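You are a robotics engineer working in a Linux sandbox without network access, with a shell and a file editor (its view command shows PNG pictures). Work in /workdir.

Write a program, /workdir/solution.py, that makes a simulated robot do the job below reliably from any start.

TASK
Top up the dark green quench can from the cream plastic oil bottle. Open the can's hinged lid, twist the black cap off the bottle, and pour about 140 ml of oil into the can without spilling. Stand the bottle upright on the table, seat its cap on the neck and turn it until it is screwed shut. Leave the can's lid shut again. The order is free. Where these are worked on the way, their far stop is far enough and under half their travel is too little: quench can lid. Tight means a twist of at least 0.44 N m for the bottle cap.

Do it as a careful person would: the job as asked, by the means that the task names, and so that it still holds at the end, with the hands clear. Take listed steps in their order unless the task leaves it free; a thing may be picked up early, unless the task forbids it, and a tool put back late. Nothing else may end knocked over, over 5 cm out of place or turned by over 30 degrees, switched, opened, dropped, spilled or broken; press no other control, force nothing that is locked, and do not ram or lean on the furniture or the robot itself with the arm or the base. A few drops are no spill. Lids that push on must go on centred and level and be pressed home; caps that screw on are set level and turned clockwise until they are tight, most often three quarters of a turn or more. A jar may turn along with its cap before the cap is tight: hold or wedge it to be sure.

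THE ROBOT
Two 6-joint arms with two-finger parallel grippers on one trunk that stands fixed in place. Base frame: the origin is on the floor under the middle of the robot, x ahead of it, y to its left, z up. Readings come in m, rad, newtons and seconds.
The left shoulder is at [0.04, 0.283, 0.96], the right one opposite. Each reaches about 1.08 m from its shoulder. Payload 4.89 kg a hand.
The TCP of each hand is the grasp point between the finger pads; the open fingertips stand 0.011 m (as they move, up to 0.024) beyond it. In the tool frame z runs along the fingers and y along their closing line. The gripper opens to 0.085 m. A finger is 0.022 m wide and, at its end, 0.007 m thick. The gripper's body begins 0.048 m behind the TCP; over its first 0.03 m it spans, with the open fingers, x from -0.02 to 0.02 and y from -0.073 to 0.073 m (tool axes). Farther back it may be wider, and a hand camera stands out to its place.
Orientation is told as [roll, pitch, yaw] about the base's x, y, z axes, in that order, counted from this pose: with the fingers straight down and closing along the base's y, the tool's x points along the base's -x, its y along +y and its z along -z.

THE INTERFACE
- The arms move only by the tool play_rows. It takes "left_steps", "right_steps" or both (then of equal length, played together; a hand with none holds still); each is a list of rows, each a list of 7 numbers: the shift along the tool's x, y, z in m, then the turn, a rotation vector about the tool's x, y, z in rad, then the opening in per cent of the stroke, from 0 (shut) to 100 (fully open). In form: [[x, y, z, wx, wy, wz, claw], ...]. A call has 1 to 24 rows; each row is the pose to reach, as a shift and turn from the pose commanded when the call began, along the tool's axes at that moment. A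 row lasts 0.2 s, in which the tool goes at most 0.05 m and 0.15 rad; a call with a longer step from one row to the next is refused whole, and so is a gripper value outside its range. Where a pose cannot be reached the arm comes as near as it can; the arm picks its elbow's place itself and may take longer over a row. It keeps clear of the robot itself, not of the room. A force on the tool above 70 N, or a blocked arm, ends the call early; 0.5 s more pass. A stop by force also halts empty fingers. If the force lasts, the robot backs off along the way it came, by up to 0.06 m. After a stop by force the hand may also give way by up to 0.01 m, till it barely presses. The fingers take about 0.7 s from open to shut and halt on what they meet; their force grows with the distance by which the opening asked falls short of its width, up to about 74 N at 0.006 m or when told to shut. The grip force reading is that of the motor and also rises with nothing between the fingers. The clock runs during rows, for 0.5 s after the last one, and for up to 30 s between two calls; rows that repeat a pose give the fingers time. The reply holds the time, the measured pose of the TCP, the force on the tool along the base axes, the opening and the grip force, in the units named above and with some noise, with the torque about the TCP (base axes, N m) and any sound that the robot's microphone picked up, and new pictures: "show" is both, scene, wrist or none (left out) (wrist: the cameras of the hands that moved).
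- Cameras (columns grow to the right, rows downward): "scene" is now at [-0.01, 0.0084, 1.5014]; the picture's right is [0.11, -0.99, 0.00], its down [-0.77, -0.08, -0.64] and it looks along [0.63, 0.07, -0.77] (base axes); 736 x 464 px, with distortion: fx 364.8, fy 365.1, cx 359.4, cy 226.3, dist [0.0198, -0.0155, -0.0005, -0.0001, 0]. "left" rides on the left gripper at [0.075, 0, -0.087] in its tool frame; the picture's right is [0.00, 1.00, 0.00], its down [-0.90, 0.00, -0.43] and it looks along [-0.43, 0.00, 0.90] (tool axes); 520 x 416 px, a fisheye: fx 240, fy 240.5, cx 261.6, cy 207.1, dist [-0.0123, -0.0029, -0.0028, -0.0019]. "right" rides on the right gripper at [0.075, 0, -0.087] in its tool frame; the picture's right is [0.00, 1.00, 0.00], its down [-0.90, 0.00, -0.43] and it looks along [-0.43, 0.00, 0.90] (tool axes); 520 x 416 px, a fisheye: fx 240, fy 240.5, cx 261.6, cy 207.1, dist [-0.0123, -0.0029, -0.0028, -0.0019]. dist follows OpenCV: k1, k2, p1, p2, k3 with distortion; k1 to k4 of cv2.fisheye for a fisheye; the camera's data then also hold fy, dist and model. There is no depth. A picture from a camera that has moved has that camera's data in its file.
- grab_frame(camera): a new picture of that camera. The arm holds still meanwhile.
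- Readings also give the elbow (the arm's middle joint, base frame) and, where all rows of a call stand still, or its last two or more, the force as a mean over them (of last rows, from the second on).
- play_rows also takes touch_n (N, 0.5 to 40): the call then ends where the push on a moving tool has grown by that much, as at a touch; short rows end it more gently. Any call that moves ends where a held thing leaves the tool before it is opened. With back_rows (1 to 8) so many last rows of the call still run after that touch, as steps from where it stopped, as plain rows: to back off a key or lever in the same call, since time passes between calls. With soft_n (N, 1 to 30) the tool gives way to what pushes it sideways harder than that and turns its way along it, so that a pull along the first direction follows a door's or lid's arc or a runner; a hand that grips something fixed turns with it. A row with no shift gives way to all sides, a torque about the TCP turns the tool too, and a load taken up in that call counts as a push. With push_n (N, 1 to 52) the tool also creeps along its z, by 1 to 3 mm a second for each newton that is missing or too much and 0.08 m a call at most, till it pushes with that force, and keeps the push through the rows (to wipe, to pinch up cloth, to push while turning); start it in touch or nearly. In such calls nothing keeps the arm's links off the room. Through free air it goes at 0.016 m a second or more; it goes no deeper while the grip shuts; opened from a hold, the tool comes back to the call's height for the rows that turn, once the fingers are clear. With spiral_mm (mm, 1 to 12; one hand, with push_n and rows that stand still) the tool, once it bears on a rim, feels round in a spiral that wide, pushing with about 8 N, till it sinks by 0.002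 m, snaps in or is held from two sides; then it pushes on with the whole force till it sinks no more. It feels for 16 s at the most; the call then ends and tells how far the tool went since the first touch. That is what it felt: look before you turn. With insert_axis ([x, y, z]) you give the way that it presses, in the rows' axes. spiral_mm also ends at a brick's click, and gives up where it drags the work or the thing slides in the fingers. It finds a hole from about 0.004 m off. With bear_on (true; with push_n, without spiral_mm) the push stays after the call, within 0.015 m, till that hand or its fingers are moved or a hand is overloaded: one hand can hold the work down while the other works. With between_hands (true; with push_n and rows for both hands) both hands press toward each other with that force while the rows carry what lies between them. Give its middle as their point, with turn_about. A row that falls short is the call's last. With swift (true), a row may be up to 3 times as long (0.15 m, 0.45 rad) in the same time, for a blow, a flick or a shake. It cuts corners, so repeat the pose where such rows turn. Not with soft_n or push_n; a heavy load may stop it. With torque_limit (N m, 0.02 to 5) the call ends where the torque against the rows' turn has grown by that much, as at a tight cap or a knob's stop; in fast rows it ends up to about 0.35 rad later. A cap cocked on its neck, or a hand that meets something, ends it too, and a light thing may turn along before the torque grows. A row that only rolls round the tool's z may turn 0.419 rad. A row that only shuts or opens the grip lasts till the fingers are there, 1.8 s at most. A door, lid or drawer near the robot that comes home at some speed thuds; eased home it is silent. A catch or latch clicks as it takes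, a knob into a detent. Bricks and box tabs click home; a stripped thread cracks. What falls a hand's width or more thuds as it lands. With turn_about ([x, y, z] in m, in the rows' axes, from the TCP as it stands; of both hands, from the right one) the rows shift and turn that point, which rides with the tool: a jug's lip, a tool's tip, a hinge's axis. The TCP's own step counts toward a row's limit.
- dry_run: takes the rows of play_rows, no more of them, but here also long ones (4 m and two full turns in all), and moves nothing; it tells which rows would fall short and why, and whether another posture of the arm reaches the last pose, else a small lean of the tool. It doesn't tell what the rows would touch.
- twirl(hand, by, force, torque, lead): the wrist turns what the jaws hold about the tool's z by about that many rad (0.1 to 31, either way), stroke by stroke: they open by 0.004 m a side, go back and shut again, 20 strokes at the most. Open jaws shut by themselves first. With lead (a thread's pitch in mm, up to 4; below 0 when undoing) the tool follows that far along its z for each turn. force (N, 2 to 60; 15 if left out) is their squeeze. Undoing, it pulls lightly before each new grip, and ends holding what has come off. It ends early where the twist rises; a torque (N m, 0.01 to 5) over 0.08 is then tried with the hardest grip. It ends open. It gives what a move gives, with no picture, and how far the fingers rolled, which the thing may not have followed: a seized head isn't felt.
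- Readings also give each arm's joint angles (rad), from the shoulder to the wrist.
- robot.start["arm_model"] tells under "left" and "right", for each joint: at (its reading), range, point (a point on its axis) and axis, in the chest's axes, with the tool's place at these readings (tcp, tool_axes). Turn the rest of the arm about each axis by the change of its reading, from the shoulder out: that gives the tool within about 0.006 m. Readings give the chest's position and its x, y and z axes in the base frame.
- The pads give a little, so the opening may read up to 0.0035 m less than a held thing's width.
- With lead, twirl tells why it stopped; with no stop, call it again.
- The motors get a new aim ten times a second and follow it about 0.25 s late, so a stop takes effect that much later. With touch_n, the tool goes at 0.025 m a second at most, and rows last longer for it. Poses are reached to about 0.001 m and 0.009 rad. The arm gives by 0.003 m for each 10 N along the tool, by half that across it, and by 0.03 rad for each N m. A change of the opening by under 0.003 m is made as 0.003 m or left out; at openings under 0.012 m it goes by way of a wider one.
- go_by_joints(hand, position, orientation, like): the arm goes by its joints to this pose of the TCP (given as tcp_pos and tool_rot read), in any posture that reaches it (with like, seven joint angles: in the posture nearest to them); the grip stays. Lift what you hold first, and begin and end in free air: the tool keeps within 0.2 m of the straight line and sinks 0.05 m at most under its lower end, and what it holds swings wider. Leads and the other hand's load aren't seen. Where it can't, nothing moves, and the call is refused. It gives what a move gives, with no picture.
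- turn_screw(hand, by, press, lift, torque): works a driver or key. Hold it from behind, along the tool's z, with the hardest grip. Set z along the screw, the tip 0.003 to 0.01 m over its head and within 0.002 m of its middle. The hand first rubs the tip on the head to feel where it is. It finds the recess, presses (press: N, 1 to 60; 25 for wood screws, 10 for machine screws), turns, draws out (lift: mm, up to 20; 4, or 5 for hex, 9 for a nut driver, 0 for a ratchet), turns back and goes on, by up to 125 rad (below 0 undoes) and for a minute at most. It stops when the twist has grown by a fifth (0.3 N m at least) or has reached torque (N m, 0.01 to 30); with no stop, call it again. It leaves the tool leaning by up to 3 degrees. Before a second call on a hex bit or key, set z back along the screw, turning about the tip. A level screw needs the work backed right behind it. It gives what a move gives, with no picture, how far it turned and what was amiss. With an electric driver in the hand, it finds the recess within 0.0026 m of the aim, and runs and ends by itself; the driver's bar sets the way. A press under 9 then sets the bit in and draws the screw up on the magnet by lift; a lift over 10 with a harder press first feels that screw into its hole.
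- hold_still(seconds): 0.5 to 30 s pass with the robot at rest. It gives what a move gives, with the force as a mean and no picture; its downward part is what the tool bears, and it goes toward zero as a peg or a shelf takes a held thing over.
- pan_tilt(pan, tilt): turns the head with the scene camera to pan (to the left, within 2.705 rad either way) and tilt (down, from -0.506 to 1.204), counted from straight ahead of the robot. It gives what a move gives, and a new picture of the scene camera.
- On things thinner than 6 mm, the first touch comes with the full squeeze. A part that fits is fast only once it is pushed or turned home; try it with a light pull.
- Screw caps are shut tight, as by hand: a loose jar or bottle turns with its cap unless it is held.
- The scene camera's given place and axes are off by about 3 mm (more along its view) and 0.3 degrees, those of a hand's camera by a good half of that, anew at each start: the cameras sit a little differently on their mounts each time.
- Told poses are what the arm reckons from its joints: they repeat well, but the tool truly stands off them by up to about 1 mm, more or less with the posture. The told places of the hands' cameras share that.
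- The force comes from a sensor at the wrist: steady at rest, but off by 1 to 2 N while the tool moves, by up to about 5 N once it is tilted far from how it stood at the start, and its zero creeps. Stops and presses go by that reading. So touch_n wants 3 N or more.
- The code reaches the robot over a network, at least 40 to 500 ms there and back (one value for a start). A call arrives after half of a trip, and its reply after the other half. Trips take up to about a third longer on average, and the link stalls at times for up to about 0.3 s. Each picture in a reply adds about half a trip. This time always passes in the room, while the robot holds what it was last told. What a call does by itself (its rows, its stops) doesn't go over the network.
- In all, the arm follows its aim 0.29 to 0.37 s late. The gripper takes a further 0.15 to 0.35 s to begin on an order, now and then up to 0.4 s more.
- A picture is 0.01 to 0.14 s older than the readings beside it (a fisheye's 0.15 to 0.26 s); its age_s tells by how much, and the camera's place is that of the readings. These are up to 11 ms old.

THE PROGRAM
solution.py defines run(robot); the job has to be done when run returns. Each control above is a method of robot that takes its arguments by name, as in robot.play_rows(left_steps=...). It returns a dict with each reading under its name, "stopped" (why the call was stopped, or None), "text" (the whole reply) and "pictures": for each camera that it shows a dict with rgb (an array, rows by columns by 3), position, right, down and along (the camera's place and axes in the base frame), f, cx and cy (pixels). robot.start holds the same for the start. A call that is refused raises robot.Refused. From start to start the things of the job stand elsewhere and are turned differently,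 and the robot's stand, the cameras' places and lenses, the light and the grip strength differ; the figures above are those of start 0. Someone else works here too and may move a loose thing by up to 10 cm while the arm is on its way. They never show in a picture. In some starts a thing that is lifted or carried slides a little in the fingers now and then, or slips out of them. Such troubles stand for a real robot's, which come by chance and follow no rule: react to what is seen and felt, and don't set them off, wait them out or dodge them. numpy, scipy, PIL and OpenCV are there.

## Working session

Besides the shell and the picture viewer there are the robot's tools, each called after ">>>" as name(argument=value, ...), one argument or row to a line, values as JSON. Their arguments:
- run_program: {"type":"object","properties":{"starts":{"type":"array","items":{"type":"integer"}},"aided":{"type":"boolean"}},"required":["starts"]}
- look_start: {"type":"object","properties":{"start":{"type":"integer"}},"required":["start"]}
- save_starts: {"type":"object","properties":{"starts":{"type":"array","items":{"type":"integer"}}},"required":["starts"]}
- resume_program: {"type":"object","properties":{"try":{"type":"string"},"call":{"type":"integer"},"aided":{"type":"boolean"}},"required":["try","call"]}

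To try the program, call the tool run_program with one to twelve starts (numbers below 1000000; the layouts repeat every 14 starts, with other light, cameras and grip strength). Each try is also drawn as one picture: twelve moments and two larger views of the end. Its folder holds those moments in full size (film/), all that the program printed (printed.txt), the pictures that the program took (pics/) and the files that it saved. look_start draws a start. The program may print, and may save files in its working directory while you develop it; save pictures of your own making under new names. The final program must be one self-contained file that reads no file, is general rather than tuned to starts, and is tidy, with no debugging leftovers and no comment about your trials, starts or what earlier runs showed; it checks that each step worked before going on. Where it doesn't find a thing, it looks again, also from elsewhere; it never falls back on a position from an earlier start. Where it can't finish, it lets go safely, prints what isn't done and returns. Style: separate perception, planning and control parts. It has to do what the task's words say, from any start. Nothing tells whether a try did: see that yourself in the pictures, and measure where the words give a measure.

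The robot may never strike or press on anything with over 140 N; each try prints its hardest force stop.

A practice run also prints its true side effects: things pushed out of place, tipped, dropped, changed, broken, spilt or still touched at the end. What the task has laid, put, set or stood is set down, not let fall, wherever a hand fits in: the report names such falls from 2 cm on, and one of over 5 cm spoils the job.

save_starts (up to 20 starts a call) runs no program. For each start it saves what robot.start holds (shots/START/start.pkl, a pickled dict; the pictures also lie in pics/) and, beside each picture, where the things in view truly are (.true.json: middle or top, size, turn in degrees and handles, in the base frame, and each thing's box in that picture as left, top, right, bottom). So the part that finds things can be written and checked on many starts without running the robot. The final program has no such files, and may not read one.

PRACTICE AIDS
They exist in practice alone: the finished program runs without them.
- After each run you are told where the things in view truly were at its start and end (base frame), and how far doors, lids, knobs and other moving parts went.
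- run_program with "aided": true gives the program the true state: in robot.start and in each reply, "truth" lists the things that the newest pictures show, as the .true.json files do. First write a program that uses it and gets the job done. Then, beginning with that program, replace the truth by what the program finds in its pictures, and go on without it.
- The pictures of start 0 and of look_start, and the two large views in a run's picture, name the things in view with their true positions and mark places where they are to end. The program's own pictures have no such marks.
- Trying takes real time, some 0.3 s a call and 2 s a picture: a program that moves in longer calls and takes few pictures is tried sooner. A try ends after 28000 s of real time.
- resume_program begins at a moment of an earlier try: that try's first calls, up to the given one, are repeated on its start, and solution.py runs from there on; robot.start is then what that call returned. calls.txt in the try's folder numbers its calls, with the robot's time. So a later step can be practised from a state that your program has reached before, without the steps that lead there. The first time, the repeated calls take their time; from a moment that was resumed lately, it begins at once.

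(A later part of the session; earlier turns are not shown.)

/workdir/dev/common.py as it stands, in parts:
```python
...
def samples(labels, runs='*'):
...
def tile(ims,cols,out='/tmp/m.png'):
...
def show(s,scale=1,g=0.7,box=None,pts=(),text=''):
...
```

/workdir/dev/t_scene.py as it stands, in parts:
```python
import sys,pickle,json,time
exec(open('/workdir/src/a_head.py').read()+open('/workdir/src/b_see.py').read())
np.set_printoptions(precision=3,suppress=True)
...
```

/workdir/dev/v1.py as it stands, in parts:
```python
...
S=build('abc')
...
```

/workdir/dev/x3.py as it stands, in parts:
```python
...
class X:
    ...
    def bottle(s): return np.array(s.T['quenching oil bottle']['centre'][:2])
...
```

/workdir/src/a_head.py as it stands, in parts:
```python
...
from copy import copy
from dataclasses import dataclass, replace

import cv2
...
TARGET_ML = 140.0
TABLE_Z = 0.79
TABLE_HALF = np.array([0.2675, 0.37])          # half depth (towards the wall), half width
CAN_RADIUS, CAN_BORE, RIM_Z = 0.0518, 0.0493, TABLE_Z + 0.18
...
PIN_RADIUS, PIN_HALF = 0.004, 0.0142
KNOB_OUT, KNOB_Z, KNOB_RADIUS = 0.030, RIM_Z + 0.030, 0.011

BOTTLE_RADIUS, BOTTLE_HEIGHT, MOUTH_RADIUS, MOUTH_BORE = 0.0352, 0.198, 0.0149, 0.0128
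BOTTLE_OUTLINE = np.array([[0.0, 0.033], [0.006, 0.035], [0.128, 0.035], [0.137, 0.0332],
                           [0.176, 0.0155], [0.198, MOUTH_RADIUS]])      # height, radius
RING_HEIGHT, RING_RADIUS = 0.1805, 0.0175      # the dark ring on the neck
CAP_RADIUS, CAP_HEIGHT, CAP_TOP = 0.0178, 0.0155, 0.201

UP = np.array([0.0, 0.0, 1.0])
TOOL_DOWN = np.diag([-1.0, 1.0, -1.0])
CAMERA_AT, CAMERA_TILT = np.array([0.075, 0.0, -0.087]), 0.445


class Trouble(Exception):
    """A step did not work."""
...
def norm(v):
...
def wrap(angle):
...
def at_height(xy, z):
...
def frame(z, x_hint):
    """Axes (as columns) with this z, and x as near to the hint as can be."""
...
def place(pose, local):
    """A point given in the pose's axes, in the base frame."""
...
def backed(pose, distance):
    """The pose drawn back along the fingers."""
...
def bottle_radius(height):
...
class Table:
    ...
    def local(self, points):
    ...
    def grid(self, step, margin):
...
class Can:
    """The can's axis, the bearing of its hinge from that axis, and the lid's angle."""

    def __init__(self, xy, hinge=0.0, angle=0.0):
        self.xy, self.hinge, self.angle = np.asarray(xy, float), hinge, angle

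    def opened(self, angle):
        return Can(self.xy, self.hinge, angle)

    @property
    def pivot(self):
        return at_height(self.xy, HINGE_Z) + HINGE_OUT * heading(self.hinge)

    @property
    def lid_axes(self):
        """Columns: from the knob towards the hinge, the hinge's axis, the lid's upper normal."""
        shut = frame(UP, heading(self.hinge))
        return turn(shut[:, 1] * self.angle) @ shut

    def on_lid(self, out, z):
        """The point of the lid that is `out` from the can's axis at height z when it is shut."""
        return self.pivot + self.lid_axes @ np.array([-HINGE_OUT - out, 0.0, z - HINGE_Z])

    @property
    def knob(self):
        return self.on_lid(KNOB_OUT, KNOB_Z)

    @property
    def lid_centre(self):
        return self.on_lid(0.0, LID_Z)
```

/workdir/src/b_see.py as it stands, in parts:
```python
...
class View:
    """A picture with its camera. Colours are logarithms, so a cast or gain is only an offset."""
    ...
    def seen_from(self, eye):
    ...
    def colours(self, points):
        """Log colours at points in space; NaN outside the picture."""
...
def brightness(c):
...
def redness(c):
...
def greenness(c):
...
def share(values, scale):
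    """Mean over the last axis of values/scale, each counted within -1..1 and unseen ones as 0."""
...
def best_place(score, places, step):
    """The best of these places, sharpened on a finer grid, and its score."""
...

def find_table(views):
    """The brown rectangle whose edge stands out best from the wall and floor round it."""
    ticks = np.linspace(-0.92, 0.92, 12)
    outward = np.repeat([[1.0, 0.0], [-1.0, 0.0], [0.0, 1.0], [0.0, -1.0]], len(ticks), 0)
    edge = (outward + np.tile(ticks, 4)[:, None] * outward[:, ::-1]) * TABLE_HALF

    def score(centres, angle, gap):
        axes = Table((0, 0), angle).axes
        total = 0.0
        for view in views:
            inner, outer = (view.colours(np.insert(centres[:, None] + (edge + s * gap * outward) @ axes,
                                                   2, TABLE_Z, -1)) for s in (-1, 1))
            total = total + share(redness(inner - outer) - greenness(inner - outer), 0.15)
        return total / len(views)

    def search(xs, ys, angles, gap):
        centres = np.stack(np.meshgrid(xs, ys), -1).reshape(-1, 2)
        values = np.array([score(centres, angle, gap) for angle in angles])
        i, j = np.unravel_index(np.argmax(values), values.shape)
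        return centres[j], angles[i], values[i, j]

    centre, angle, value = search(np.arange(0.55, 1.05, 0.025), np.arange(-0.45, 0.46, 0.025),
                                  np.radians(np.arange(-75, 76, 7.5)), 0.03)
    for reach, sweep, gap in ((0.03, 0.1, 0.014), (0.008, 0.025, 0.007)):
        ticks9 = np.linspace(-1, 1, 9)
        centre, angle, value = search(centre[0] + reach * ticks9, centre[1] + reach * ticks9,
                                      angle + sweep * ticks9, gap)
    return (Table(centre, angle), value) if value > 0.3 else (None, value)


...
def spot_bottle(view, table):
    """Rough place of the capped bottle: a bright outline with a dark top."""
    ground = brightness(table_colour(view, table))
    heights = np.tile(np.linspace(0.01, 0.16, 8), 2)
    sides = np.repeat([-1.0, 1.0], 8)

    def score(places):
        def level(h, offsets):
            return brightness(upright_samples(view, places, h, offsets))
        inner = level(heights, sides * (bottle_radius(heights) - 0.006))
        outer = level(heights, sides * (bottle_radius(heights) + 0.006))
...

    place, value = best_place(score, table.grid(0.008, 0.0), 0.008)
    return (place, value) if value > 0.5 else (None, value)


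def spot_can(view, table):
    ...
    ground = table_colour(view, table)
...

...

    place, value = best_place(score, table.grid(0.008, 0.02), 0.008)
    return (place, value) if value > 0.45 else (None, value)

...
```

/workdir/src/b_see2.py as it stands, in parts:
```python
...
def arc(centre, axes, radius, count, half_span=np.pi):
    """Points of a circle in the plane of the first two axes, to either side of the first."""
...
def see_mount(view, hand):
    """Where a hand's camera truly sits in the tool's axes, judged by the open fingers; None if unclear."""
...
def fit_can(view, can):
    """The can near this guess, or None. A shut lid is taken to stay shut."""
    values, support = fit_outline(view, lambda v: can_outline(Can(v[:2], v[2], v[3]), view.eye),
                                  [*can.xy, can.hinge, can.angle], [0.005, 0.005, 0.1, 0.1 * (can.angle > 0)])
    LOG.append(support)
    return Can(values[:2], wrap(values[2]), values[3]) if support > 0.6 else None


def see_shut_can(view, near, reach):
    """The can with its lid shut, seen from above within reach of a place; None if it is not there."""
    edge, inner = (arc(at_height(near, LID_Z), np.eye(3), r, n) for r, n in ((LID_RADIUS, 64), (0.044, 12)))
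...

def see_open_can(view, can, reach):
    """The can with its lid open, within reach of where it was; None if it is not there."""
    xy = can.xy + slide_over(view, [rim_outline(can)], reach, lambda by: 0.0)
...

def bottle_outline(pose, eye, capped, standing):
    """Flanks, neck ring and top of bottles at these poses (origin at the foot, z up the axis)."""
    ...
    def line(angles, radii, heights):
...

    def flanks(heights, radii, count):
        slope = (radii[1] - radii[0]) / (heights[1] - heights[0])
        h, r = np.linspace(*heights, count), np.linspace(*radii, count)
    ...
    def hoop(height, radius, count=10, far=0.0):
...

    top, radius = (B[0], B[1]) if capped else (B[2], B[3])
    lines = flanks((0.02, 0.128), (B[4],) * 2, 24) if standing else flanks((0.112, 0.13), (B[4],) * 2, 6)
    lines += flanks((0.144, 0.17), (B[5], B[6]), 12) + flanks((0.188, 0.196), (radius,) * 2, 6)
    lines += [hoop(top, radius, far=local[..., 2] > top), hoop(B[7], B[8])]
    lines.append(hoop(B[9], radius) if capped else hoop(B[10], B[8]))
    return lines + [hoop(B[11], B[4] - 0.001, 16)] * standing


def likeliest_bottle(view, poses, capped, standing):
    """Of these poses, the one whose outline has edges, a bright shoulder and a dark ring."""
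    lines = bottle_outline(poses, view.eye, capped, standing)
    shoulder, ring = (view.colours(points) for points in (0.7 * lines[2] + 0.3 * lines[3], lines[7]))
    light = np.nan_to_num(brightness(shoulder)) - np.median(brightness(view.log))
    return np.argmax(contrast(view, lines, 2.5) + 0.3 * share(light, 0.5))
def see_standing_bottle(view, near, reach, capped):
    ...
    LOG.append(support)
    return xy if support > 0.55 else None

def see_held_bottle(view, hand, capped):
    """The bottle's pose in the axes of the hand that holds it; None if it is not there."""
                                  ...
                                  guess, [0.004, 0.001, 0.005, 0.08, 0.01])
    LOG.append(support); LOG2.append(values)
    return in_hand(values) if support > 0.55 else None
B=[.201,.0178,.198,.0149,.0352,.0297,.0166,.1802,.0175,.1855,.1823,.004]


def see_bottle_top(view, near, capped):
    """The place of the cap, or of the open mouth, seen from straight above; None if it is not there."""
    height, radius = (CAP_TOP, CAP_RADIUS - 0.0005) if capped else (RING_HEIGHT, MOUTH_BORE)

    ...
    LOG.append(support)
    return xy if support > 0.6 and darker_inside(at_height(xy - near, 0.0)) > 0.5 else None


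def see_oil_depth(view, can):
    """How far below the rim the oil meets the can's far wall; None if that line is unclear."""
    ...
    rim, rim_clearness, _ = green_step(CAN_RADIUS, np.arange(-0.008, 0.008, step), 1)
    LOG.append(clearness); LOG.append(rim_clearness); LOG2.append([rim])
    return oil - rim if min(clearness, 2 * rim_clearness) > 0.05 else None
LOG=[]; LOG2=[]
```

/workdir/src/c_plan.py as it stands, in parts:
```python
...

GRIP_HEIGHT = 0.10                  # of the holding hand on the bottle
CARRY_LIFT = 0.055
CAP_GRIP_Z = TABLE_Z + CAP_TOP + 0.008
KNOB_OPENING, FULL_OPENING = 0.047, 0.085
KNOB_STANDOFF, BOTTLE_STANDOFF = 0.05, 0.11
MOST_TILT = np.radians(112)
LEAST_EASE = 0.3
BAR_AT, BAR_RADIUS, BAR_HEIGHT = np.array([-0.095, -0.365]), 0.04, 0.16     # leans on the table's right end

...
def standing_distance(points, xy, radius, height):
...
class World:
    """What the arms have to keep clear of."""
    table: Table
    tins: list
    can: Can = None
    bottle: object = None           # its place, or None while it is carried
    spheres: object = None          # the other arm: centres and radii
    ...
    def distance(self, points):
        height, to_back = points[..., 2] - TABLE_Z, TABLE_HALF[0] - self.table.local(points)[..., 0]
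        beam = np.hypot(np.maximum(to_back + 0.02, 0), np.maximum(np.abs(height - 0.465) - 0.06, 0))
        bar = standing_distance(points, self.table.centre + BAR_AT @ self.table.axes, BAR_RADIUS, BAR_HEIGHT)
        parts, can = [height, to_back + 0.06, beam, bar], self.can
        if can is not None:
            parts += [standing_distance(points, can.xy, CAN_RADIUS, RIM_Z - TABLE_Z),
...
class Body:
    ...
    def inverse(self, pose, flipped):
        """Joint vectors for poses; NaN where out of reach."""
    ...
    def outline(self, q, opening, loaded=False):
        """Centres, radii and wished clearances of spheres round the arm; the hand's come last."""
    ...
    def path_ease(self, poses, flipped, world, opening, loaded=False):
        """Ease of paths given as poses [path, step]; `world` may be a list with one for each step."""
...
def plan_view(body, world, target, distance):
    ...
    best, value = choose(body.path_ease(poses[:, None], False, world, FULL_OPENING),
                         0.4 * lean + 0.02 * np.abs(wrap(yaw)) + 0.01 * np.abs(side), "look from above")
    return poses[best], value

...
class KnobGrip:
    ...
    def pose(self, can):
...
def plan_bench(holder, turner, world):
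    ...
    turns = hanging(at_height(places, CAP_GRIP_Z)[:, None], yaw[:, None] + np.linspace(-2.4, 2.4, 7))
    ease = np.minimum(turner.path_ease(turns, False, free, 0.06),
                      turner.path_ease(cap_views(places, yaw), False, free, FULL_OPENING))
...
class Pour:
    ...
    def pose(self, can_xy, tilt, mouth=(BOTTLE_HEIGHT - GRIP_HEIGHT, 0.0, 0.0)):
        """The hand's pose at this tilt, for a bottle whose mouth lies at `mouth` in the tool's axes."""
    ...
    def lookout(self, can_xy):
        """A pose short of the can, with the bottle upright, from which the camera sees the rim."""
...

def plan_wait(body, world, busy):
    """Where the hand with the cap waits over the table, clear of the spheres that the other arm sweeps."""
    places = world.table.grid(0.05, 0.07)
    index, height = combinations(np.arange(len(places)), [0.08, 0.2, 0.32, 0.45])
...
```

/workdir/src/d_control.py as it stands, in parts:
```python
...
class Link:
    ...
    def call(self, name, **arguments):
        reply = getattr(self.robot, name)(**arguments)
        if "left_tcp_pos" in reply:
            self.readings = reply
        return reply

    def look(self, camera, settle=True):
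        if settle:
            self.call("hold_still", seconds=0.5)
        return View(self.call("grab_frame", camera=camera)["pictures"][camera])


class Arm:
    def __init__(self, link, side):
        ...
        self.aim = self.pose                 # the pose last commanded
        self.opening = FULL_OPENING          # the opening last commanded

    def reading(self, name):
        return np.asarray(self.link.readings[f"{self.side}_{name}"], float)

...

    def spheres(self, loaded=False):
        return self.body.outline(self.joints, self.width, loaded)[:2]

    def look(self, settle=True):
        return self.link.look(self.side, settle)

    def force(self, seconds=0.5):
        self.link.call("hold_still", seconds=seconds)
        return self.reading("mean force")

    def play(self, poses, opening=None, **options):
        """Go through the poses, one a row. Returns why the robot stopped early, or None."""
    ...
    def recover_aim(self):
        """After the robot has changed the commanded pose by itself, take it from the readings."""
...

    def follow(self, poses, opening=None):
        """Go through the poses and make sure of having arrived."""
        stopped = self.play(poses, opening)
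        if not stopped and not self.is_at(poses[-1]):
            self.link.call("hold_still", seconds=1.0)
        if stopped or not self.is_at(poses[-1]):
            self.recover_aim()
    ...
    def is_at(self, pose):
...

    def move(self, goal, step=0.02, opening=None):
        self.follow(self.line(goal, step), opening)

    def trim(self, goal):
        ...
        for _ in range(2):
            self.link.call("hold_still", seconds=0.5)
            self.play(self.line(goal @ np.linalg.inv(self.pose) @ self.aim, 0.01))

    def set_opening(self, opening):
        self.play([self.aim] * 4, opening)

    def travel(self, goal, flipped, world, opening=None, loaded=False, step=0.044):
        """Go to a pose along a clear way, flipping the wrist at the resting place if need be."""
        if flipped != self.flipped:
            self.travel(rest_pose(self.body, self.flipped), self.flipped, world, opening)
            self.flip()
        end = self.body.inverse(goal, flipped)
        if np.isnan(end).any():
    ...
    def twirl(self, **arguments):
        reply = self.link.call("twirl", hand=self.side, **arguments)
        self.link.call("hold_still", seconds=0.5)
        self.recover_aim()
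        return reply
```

```bash
cd /workdir/dev; cat > /tmp/s.py <<'E'
import sys; sys.path.insert(0,'/workdir/dev')
from common import *
ss=samples(['cap_done','cap_seated','cap_wait','bottle_between','cap_off_side','cap_over'],'012_start[24]')
tile([show(s,0.9) for s in ss],4)
E
python /tmp/s.py; cat ../runs/012_start2/calls.txt | head -30
```

```text
1 2.8 s play_rows
2 7.5 s play_rows
3 8.8 s hold_still
4 9.2 s grab_frame
5 15.3 s play_rows
6 16.6 s play_rows
7 17.9 s hold_still
8 18.2 s grab_frame
9 20.2 s play_rows
10 21.6 s hold_still
11 23.9 s play_rows
12 25.2 s hold_still
13 27.4 s play_rows
14 28.8 s hold_still
15 31.0 s play_rows
16 32.4 s hold_still
17 34.6 s play_rows
18 35.9 s hold_still
19 38.1 s play_rows
20 39.4 s hold_still
21 41.6 s play_rows
22 43.2 s play_rows
23 44.6 s hold_still
24 44.9 s grab_frame
25 50.1 s play_rows
26 51.4 s play_rows
27 52.8 s hold_still
28 53.1 s grab_frame
29 54.7 s play_rows
30 59.3 s play_rows
```

View /tmp/m.png

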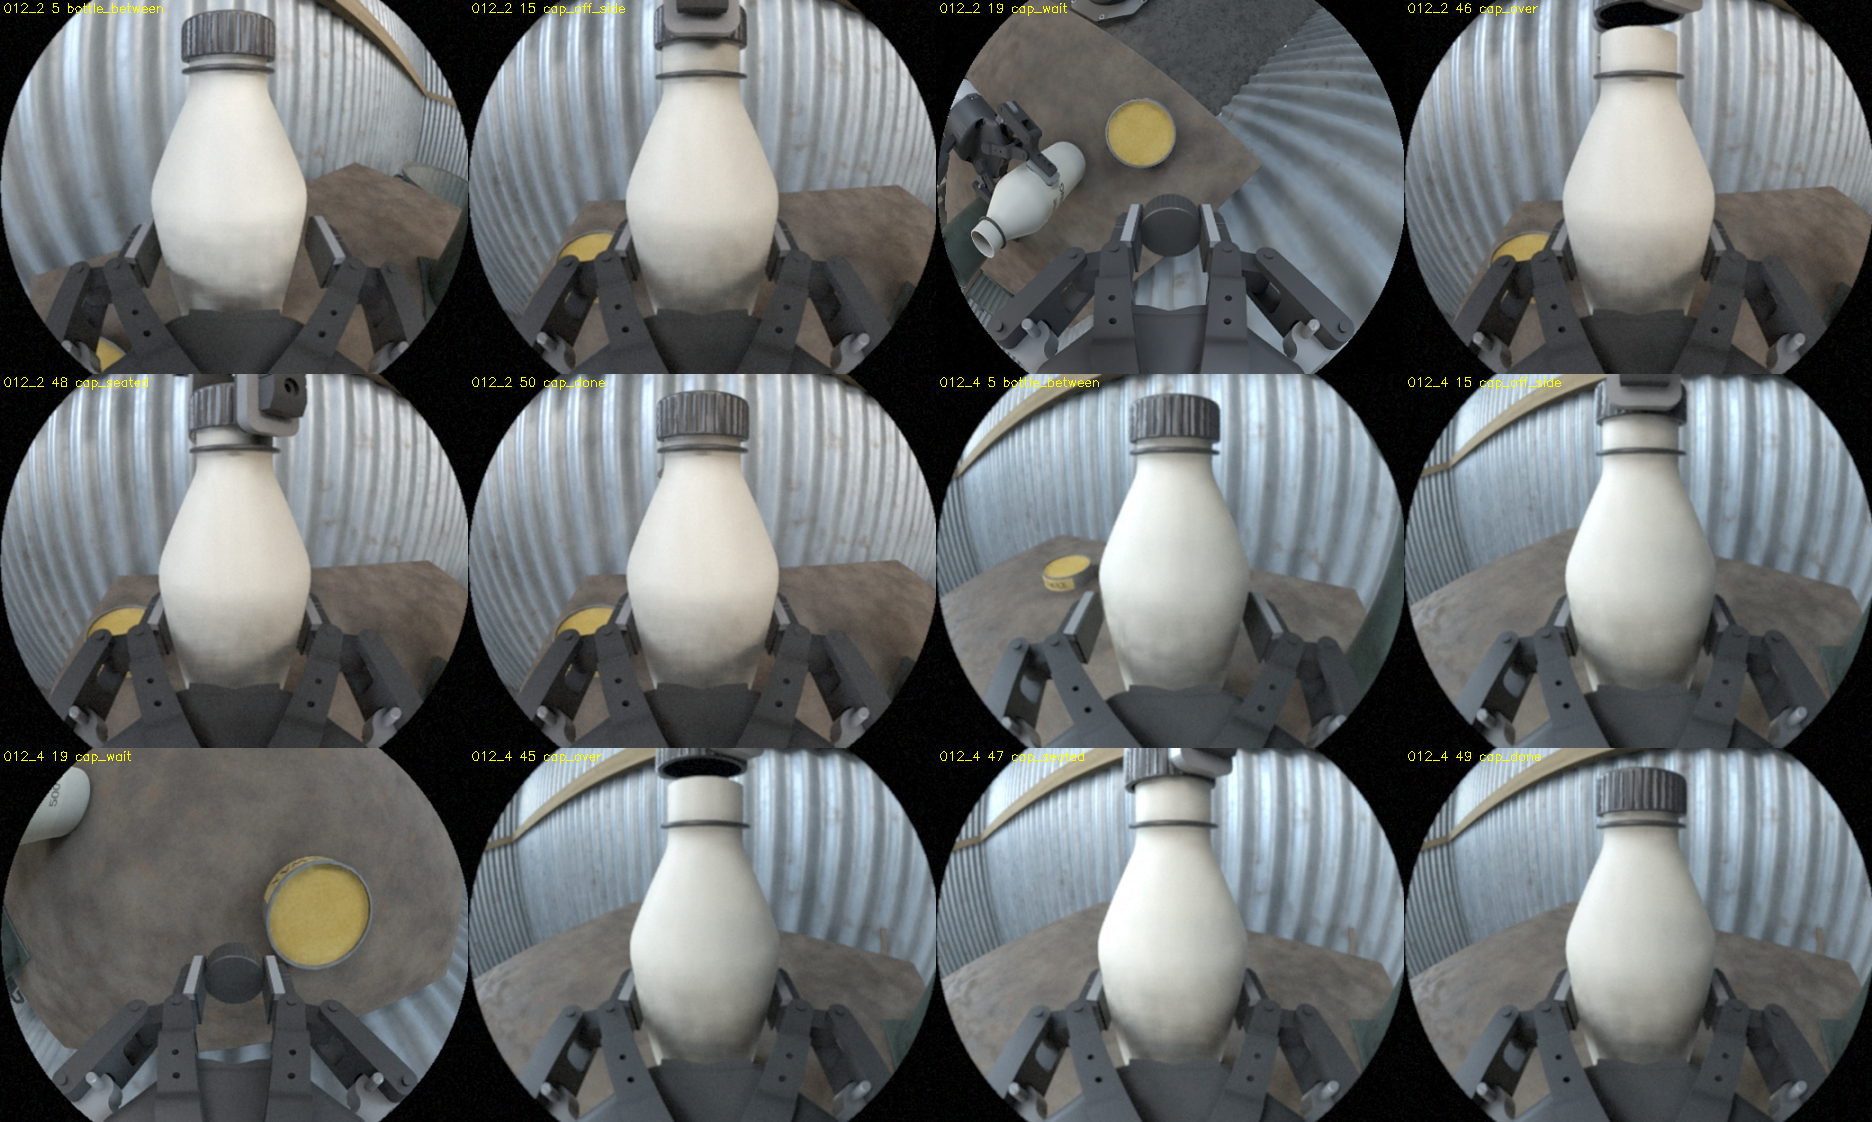

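View /workdir/runs/012_start2/film.png

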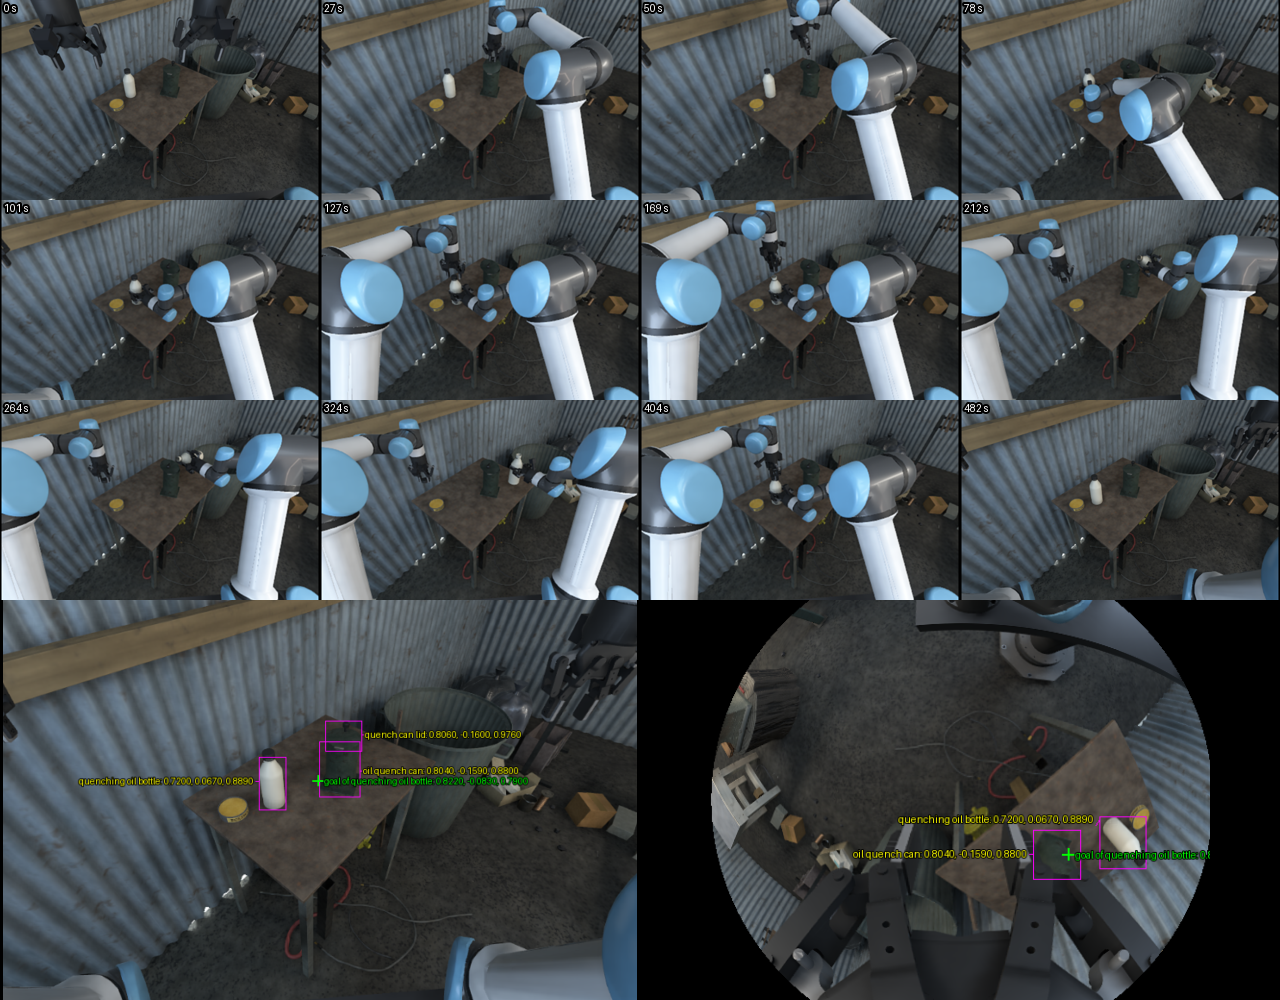

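```bash
cd /workdir; cp -r src src_bak1; python - <<'E'
import re
def sub(path, pairs):
    s=open(path).read()
    for a,b in pairs:
        assert s.count(a)==1,(path,a,s.count(a))
        s=s.replace(a,b)
    open(path,'w').write(s)

sub('src/a_head.py',[
("""BOTTLE_RADIUS, BOTTLE_HEIGHT, MOUTH_RADIUS, MOUTH_BORE = 0.0352, 0.198, 0.0149, 0.0128
BOTTLE_OUTLINE = np.array([[0.0, 0.033], [0.006, 0.035], [0.128, 0.035], [0.137, 0.0332],
                           [0.176, 0.0155], [0.198, MOUTH_RADIUS]])      # height, radius
RING_HEIGHT, RING_RADIUS = 0.1805, 0.0175      # the dark ring on the neck
CAP_RADIUS, CAP_HEIGHT, CAP_TOP = 0.0178, 0.0155, 0.201
""","""ML_PER_M = 1e6 * np.pi * CAN_BORE ** 2         # of oil level in the can

BOTTLE_RADIUS, BOTTLE_HEIGHT, MOUTH_RADIUS, MOUTH_BORE = 0.0352, 0.198, 0.0149, 0.0128
BOTTLE_OUTLINE = np.array([[0.0, 0.033], [0.006, BOTTLE_RADIUS], [0.13, BOTTLE_RADIUS], [0.144, 0.0297],
                           [0.17, 0.0166], [0.176, MOUTH_RADIUS]])      # height, radius
RING_BOTTOM, RING_TOP, RING_RADIUS = 0.1802, 0.1823, 0.0175              # the dark ring on the neck
CAP_BOTTOM, CAP_TOP, CAP_RADIUS = 0.1855, 0.201, 0.0178                  # when it is screwed shut
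GRIP_HEIGHT = 0.10                             # of the holding hand on the bottle
"""),
("0.030, RIM_Z + 0.030, 0.011\n\n","0.030, RIM_Z + 0.030, 0.011\n"),
("""CAMERA_AT, CAMERA_TILT = np.array([0.075, 0.0, -0.087]), 0.445
""","""CAMERA_AT, CAMERA_TILT = np.array([0.075, 0.0, -0.087]), 0.445
FULL_OPENING = 0.085
"""),
("from dataclasses import dataclass, replace\n","from dataclasses import dataclass, field, replace\nfrom itertools import dropwhile\n"),
])

sub('src/b_see.py',[
("def find_table(views):","def find_table(view):"),
("""        total = 0.0
        for view in views:
            inner, outer = (view.colours(np.insert(centres[:, None] + (edge + s * gap * outward) @ axes,
                                                   2, TABLE_Z, -1)) for s in (-1, 1))
            total = total + share(redness(inner - outer) - greenness(inner - outer), 0.15)
        return total / len(views)
""","""        inner, outer = (view.colours(at_height(centres[:, None] + (edge + s * gap * outward) @ axes, TABLE_Z))
                        for s in (-1, 1))
        return share(redness(inner - outer) - greenness(inner - outer), 0.15)
"""),
("    return (Table(centre, angle), value) if value > 0.3 else (None, value)","    return Table(centre, angle) if value > 0.3 else None"),
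("""    place, value = best_place(score, table.grid(0.008, 0.0), 0.008)
    return (place, value) if value > 0.5 else (None, value)""","""    xy, value = best_place(score, table.grid(0.008, 0.0), 0.008)
    return xy if value > 0.5 else None"""),
("""    place, value = best_place(score, table.grid(0.008, 0.02), 0.008)
    return (place, value) if value > 0.45 else (None, value)""","""    xy, value = best_place(score, table.grid(0.008, 0.02), 0.008)
    return xy if value > 0.45 else None"""),
("Rough place of the capped bottle: a bright outline with a dark top.","Rough place of the standing bottle: a bright outline with a dark top."),
])

sub('src/b_see2.py',[
('''    """The can near this guess, or None. A shut lid is taken to stay shut."""''','''    """The can near this guess, and the support for it. A shut lid is taken to stay shut."""'''),
("""    LOG.append(support)
    return Can(values[:2], wrap(values[2]), values[3]) if support > 0.6 else None""","""    return Can(values[:2], wrap(values[2]), values[3]), support"""),
('''def see_shut_can(view, near, reach):
    """The can with its lid shut, seen from above within reach of a place; None if it is not there."""''','''def fit_shut_can(view, near, reach):
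    """The best fit of the can with its lid shut, seen from above within reach of a place."""'''),
('''def see_open_can(view, can, reach):
    """The can with its lid open, within reach of where it was; None if it is not there."""''','''def fit_open_can(view, can, reach):
    """The best fit of the can with its lid open, within reach of where it was."""'''),
('''def bottle_outline(pose''','''def see_can(view, can):
    """The can near where it was, with its lid shut or open; None if it is not there."""
    found, support = max(fit_shut_can(view, can.xy, 0.11), fit_open_can(view, can, 0.11), key=lambda fit: fit[1])
    return found if support > 0.5 else None


def bottle_outline(pose'''),
("""    def flanks(heights, radii, count):
        slope""","""    def flanks(heights, count, radius=None):
        radii = bottle_radius(heights) if radius is None else (radius, radius)
        slope"""),
("""    top, radius = (B[0], B[1]) if capped else (B[2], B[3])
    lines = flanks((0.02, 0.128), (B[4],) * 2, 24) if standing else flanks((0.112, 0.13), (B[4],) * 2, 6)
    lines += flanks((0.144, 0.17), (B[5], B[6]), 12) + flanks((0.188, 0.196), (radius,) * 2, 6)
    lines += [hoop(top, radius, far=local[..., 2] > top), hoop(B[7], B[8])]
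    lines.append(hoop(B[9], radius) if capped else hoop(B[10], B[8]))
    return lines + [hoop(B[11], B[4] - 0.001, 16)] * standing
""","""    top, top_radius = (CAP_TOP, CAP_RADIUS) if capped else (BOTTLE_HEIGHT, MOUTH_RADIUS)
    lines = flanks((0.02, 0.128), 24) if standing else flanks((0.112, 0.13), 6)
    lines += flanks((0.144, 0.17), 12) + flanks((0.188, 0.196), 6, top_radius)
    lines += [hoop(top, top_radius, far=local[..., 2] > top), hoop(RING_BOTTOM, RING_RADIUS)]
    lines.append(hoop(CAP_BOTTOM, CAP_RADIUS) if capped else hoop(RING_TOP, RING_RADIUS))
    return lines + [hoop(0.004, BOTTLE_RADIUS - 0.001, 16)] * standing
"""),
("whose outline has edges, a bright shoulder and a dark ring.","whose outline has edges round a bright shoulder."),
("""    shoulder, ring = (view.colours(points) for points in (0.7 * lines[2] + 0.3 * lines[3], lines[7]))
""","""    shoulder = view.colours(0.7 * lines[2] + 0.3 * lines[3])
"""),
("""    LOG.append(support)
    return xy if support > 0.55""","""    return xy if support > 0.55"""),
("    LOG.append(support); LOG2.append(values)\n",""),
("B=[.201,.0178,.198,.0149,.0352,.0297,.0166,.1802,.0175,.1855,.1823,.004]\n",""),
("(RING_HEIGHT, MOUTH_BORE)","(RING_BOTTOM, MOUTH_BORE)"),
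("""    LOG.append(support)
    return xy if support > 0.6 and""","""    return xy if support > 0.6 and"""),
("    LOG.append(clearness); LOG.append(rim_clearness); LOG2.append([rim])\n",""),
("LOG=[]; LOG2=[]","\n"),
('''def see_oil_depth(''','''def see_cap_gap(view, bottle):
    """How much bare neck shows between the ring and the cap, for a bottle at this pose seen from the side."""
    foot, axis, step = bottle[:3, 3], bottle[:3, 2], 0.0002
    heights = np.arange(RING_BOTTOM - 0.004, BOTTLE_HEIGHT, step)
    front = arc(foot, frame(axis, view.eye - foot), MOUTH_RADIUS, 11, 0.8)
    light = np.nan_to_num(brightness(view.colours(front + heights[:, None, None] * axis)))
    bright = light > (light.max(0) + light.min(0)) / 2
    edges_passed = np.cumsum(np.diff(bright, axis=0, prepend=True), 0)
    return step * float(np.median(np.sum(edges_passed == 2, 0)))


def see_oil_depth('''),
])

sub('src/c_plan.py',[
("GRIP_HEIGHT = 0.10                  # of the holding hand on the bottle\n",""),
("KNOB_OPENING, FULL_OPENING = 0.047, 0.085","KNOB_OPENING, CAP_OPENING = 0.047, 0.06"),
("""    table: Table
    tins: list
    can: Can = None
""","""    table: Table = None
    tins: list = field(default_factory=list)
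    can: Can = None
"""),
("""        height, to_back = points[..., 2] - TABLE_Z, TABLE_HALF[0] - self.table.local(points)[..., 0]
        beam = np.hypot(np.maximum(to_back + 0.02, 0), np.maximum(np.abs(height - 0.465) - 0.06, 0))
        bar = standing_distance(points, self.table.centre + BAR_AT @ self.table.axes, BAR_RADIUS, BAR_HEIGHT)
        parts, can = [height, to_back + 0.06, beam, bar], self.can
""","""        height, table, can = points[..., 2] - TABLE_Z, self.table, self.can
        parts = [height]
        if table is not None:
            to_back = TABLE_HALF[0] - table.local(points)[..., 0]
            beam = np.hypot(np.maximum(to_back + 0.02, 0), np.maximum(np.abs(height - 0.465) - 0.06, 0))
            bar = standing_distance(points, table.centre + BAR_AT @ table.axes, BAR_RADIUS, BAR_HEIGHT)
            parts += [to_back + 0.06, beam, bar]
"""),
("turner.path_ease(turns, False, free, 0.06)","turner.path_ease(turns, False, free, CAP_OPENING)"),
("""                         0.4 * lean + 0.02 * np.abs(wrap(yaw)) + 0.01 * np.abs(side), "look from above")
    return poses[best], value""","""                         0.4 * lean + 0.02 * np.abs(wrap(yaw)) + 0.01 * np.abs(side), "look from above")
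    return poses[best], value - 0.1 * norm(body.base - target)"""),
('''def plan_wait(body, world, busy):
    """Where the hand with the cap waits over the table, clear of the spheres that the other arm sweeps."""
''','''def pour_sweep(body, start, pour, can_xy):
    """Centres and radii of the spheres that an arm sweeps on its way from a pose to the end of the pour."""
    poses = [start, pour.lookout(can_xy)] + [pour.pose(can_xy, tilt) for tilt in np.linspace(0, MOST_TILT, 4)]
    q = body.inverse(np.array(poses), True)
    centres, radii, _ = body.outline(np.concatenate([np.linspace(q[0], q[1], 6), q[2:]]), 0.07, True)
    return centres.reshape(-1, 3), np.tile(radii, len(centres))


def plan_wait(body, world, busy):
    """Where the hand with the cap waits over the table, clear of the spheres that the other arm sweeps."""
'''),
])
open('src/c_plan.py','a').write('''
def plan_tilt_step(log):
    """From (time, ml in the can) so far: how much farther to tilt, or None when it is time to tilt back."""
    recent = log[-3:]
    (then, earlier), (now, poured) = recent[0], recent[-1]
    rate = (poured - earlier) / (now - then) if len(recent) > 1 else 0.0
    missing, beat = TARGET_ML - poured, (now - then) / max(len(recent) - 1, 1)
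    if missing - (0.5 * beat + 1.0) * rate < 1.5:
        return None
    if poured < 8.0:
        return np.radians(2.5)
    return np.radians(np.clip(0.5 * (missing - FLOW_LAG * rate) / ML_PER_DEGREE, 0.15 * (rate < 1.2), 1.5))


''')
sub('src/c_plan.py',[("MOST_TILT = np.radians(112)\n","MOST_TILT = np.radians(112)\nML_PER_DEGREE, FLOW_LAG = 19.0, 5.0      # oil that a further tilt frees, and the seconds it takes to run out\n")])

sub('src/d_control.py',[
("""        reply = getattr(self.robot, name)(**arguments)
""","""        try:
            reply = getattr(self.robot, name)(**arguments)
        except self.robot.Refused as refusal:
            raise Trouble(f"{name} was refused: {refusal}") from refusal
"""),
("""    def look(self, camera, settle=True):
        if settle:
            self.call("hold_still", seconds=0.5)
        return View(self.call("grab_frame", camera=camera)["pictures"][camera])
""","""    def wait(self, seconds=0.5):
        self.call("hold_still", seconds=seconds)

    def picture(self, camera):
        self.wait()
        return self.call("grab_frame", camera=camera)["pictures"][camera]
"""),
("""        self.opening = FULL_OPENING          # the opening last commanded
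""","""        self.opening = FULL_OPENING          # the opening last commanded
        self.mount = None                    # the camera's true place in the tool's axes
        self.view_of(link.readings["pictures"][side])
"""),
("""    def spheres(self, loaded=False):
        return self.body.outline(self.joints, self.width, loaded)[:2]

    def look(self, settle=True):
        return self.link.look(self.side, settle)

    def force(self, seconds=0.5):
        self.link.call("hold_still", seconds=seconds)
        return self.reading("mean force")
""","""    @property
    def holding(self):
        return self.opening == 0.0 and self.width > 0.01

    def spheres(self):
        return self.body.outline(self.joints, self.width, self.holding and self.flipped)[:2]

    def view_of(self, picture):
        view = View(picture)
        if self.mount is None and self.width > FULL_OPENING - 0.001:
            self.mount = see_mount(view, self.pose)
        return view if self.mount is None else view.seen_from(place(self.pose, self.mount))

    def look(self):
        return self.view_of(self.link.picture(self.side))

    def glance(self, pose):
        \"\"\"A small step and a picture in one call.\"\"\"
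        stopped = self.play(self.line(pose, 0.01) + [pose] * 2, show="wrist")
        if stopped:
            raise Trouble(f"the {self.side} arm was stopped ({stopped})")
        return self.view_of(self.link.readings["pictures"][self.side])
"""),
("""    def follow(self, poses, opening=None):
        \"\"\"Go through the poses and make sure of having arrived.\"\"\"
        stopped = self.play(poses, opening)
        if not stopped and not self.is_at(poses[-1]):
            self.link.call("hold_still", seconds=1.0)
""","""    def follow(self, poses, opening=None, **options):
        \"\"\"Go through the poses and make sure of having arrived.\"\"\"
        stopped = self.play(poses, opening, **options)
        if not stopped and not self.is_at(poses[-1]):
            self.link.wait(1.0)
"""),
("""    def move(self, goal, step=0.02, opening=None):
        self.follow(self.line(goal, step), opening)
""","""    def move(self, goal, step=0.02, opening=None, **options):
        self.follow(self.line(goal, step), opening, **options)

    def feel_down(self, lowest, force):
        \"\"\"Go down towards a pose until something is touched; tells whether it was.\"\"\"
        return self.play(self.line(lowest, 0.002), touch_n=force) is not None
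"""),
("""            self.link.call("hold_still", seconds=0.5)
            self.play(self.line(goal @""","""            self.link.wait()
            self.play(self.line(goal @"""),
("""        self.play([self.aim] * 4, opening)
""","""        self.play([self.aim] * 4, opening)
        self.link.wait()

    def withdraw(self, opening, distance):
        \"\"\"Let go and draw back along the fingers.\"\"\"
        self.set_opening(opening)
        self.move(backed(self.aim, distance))
"""),
("""        reply = self.link.call("twirl", hand=self.side, **arguments)
        self.link.call("hold_still", seconds=0.5)
        self.recover_aim()
        return reply
""","""        \"\"\"Turn what the fingers hold until the robot stops by itself; returns why it did.\"\"\"
        for _ in range(3):
            stopped = self.link.call("twirl", hand=self.side, **arguments)["stopped"]
            self.link.wait()
            self.recover_aim()
            if stopped:
                return stopped
        return "it turns on and on"
"""),
])
E
cat > /tmp/t.py <<'E'
import sys; sys.path.insert(0,'/workdir/dev')
from common import *
from v1 import S, can_of, view
np.set_printoptions(precision=2)
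for s in samples(['bottle_held','cap_seated','cap_shut','cap_done','cap_off_side','cap_over'],'01[124]*'):
    v=view(s); g=S.see_held_bottle(v,s['pose'],s['label'] in('bottle_held','cap_done','cap_shut'))
    if g is None: print(s['run'],s['label'],None); continue
    print(s['run'],s['label'].ljust(13),'gap %.1f'%(1000*S.see_cap_gap(v,s['pose']@g)),'cap z',s['T']['bottle cap']['centre'][2],'foot',g[:3,3]*1000,'pitch %.1f'%np.degrees(g[2,2]))
E
python /tmp/t.py
```

```text
011_start1 bottle_held   gap 2.6 cap z 0.984 foot [-101.13   -1.29   -0.74] pitch 0.1
011_start1 cap_off_side  gap 9.4 cap z 0.991 foot [-101.16   -0.95   -1.28] pitch 0.3
011_start1 cap_over      gap 15.6 cap z 1.003 foot [-100.34    0.06    1.38] pitch 0.1
011_start1 cap_seated    gap 6.0 cap z 0.987 foot [-100.47   -0.01    0.9 ] pitch 0.3
011_start1 cap_shut      gap 2.8 cap z 0.984 foot [-100.23   -0.73    0.65] pitch 0.5
011_start1 cap_done      gap 2.6 cap z 0.984 foot [-100.25   -1.05    1.08] pitch 0.3
012_start0 bottle_held   gap 1.8 cap z 0.984 foot [-101.64    0.21    2.8 ] pitch -0.4
012_start0 cap_off_side  gap 11.4 cap z 0.992 foot [-101.72    0.14    1.43] pitch 0.2
012_start0 cap_over      gap 15.6 cap z 1.004 foot [-100.08   -0.76    3.17] pitch -0.3
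012_start0 cap_seated    gap 14.8 cap z 0.996 foot [-100.07   -0.96    3.05] pitch -0.2
012_start0 cap_shut      gap 2.2 cap z 0.984 foot [-99.99  -0.33   0.  ] pitch 0.6
012_start0 cap_done      gap 2.0 cap z 0.984 foot [-99.92  -0.65  -0.25] pitch 0.8
012_start2 bottle_held   gap 2.2 cap z 0.984 foot [-98.26  -0.76   1.49] pitch -0.5
012_start2 bottle_held   gap 1.6 cap z 0.984 foot [-100.33    0.43    2.05] pitch -0.9
012_start2 cap_off_side  gap 9.8 cap z 0.991 foot [-100.24    0.29    2.23] pitch -0.9
012_start2 cap_over      gap 15.8 cap z 1.006 foot [-100.27   -0.23    1.94] pitch -0.6
012_start2 cap_seated    gap 6.4 cap z 0.987 foot [-101.08   -0.07  -23.28] pitch 7.0
012_start2 cap_shut      gap 2.4 cap z 0.984 foot [-100.23   -0.12    2.39] pitch -0.9
012_start2 cap_done      gap 1.8 cap z 0.984 foot [-100.22    0.07    2.95] pitch -1.1
012_start3 bottle_held   gap 2.6 cap z 0.984 foot [-100.57   -0.1     1.22] pitch -0.4
012_start3 cap_off_side  gap 12.0 cap z 0.992 foot [-100.62    0.25   -0.04] pitch 0.3
012_start3 cap_over      gap 15.6 cap z 1.003 foot [-100.8    -0.14    2.4 ] pitch -0.1
012_start3 cap_seated    gap 6.2 cap z 0.986 foot [-100.89    0.33    1.2 ] pitch 0.5
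012_start3 cap_shut      gap 3.4 cap z 0.984 foot [-100.61    0.19    0.25] pitch 0.4
012_start3 cap_done      gap 2.8 cap z 0.984 foot [-100.63    0.18    0.29] pitch 0.4
012_start4 bottle_held   gap 2.0 cap z 0.984 foot [-100.07    0.03    0.83] pitch 0.6
012_start4 bottle_held   gap 2.0 cap z 0.984 foot [-100.35   -0.55    0.4 ] pitch 0.4
012_start4 cap_off_side  gap 11.8 cap z 0.992 foot [-100.49   -0.06    0.69] pitch 0.2
012_start4 cap_over      gap 15.6 cap z 1.004 foot [-99.91   0.11   1.79] pitch 0.1
012_start4 cap_seated    gap 14.2 cap z 0.996 foot [-99.93   0.16   1.65] pitch 0.1
012_start4 cap_shut      gap 2.4 cap z 0.984 foot [-99.87  -0.39   1.06] pitch 0.4
012_start4 cap_done      gap 2.0 cap z 0.984 foot [-100.54   -1.03  -22.72] pitch 7.4
012_start5 bottle_held   gap 2.6 cap z 0.984 foot [-101.52    0.83    1.36] pitch -0.4
012_start5 cap_off_side  gap 11.4 cap z 0.991 foot [-101.5     1.09    1.74] pitch -0.5
012_start5 cap_over      gap 15.6 cap z 1.003 foot [-100.22   -1.39    3.61] pitch -0.9
012_start5 cap_seated    gap 6.2 cap z 0.987 foot [-101.24   -1.38  -24.03] pitch 7.4
012_start5 cap_shut      gap 2.8 cap z 0.984 foot [-100.23   -1.98    2.12] pitch -0.1
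012_start5 cap_done      gap 2.4 cap z 0.984 foot [-100.64   -1.96   -2.9 ] pitch 1.4
012_start6 bottle_held   gap 2.2 cap z 0.984 foot [-100.45   -1.13    0.43] pitch 0.3
012_start6 cap_off_side  gap 11.2 cap z 0.992 foot [-100.61   -0.56   -1.05] pitch 0.7
012_start6 cap_over      gap 15.6 cap z 1.004 foot [-99.67   0.56   2.74] pitch -0.2
012_start6 cap_seated    gap 5.6 cap z 0.987 foot [-99.55   0.47   0.73] pitch 0.8
012_start6 cap_shut      gap 3.4 cap z 0.984 foot [-99.59  -0.08   1.29] pitch 0.5
012_start6 cap_done      gap 2.0 cap z 0.984 foot [-99.51  -0.24   2.12] pitch 0.2
012_start7 bottle_held   gap 2.0 cap z 0.984 foot [-101.66    1.02   -1.02] pitch 0.3
012_start7 cap_off_side  gap 11.2 cap z 0.991 foot [-101.51    0.76   -0.53] pitch 0.2
012_start7 cap_over      gap 15.6 cap z 1.003 foot [-100.02    0.05    0.77] pitch -0.1
012_start7 cap_seated    gap 6.2 cap z 0.987 foot [-99.89   0.85   0.6 ] pitch 0.1
012_start7 cap_shut      gap 3.4 cap z 0.984 foot [-100.06    0.13    1.71] pitch -0.0
012_start7 cap_done      gap 2.0 cap z 0.984 foot [-99.95   0.2    2.73] pitch -0.5
012_start8 bottle_held   gap 2.0 cap z 0.984 foot [-99.46   1.14   4.12] pitch -1.2
012_start8 cap_off_side  gap 10.2 cap z 0.991 foot [-99.42   0.85   3.15] pitch -0.6
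012_start8 cap_over      gap 15.4 cap z 1.003 foot [-99.67   0.63   3.42] pitch -0.9
012_start8 cap_seated    gap 5.2 cap z 0.987 foot [-99.7    0.42   3.07] pitch -0.8
012_start8 cap_shut      gap 2.8 cap z 0.984 foot [-99.75   0.7    3.7 ] pitch -1.1
012_start8 cap_done      gap 1.8 cap z 0.984 foot [-99.77   0.69   3.9 ] pitch -1.2
```

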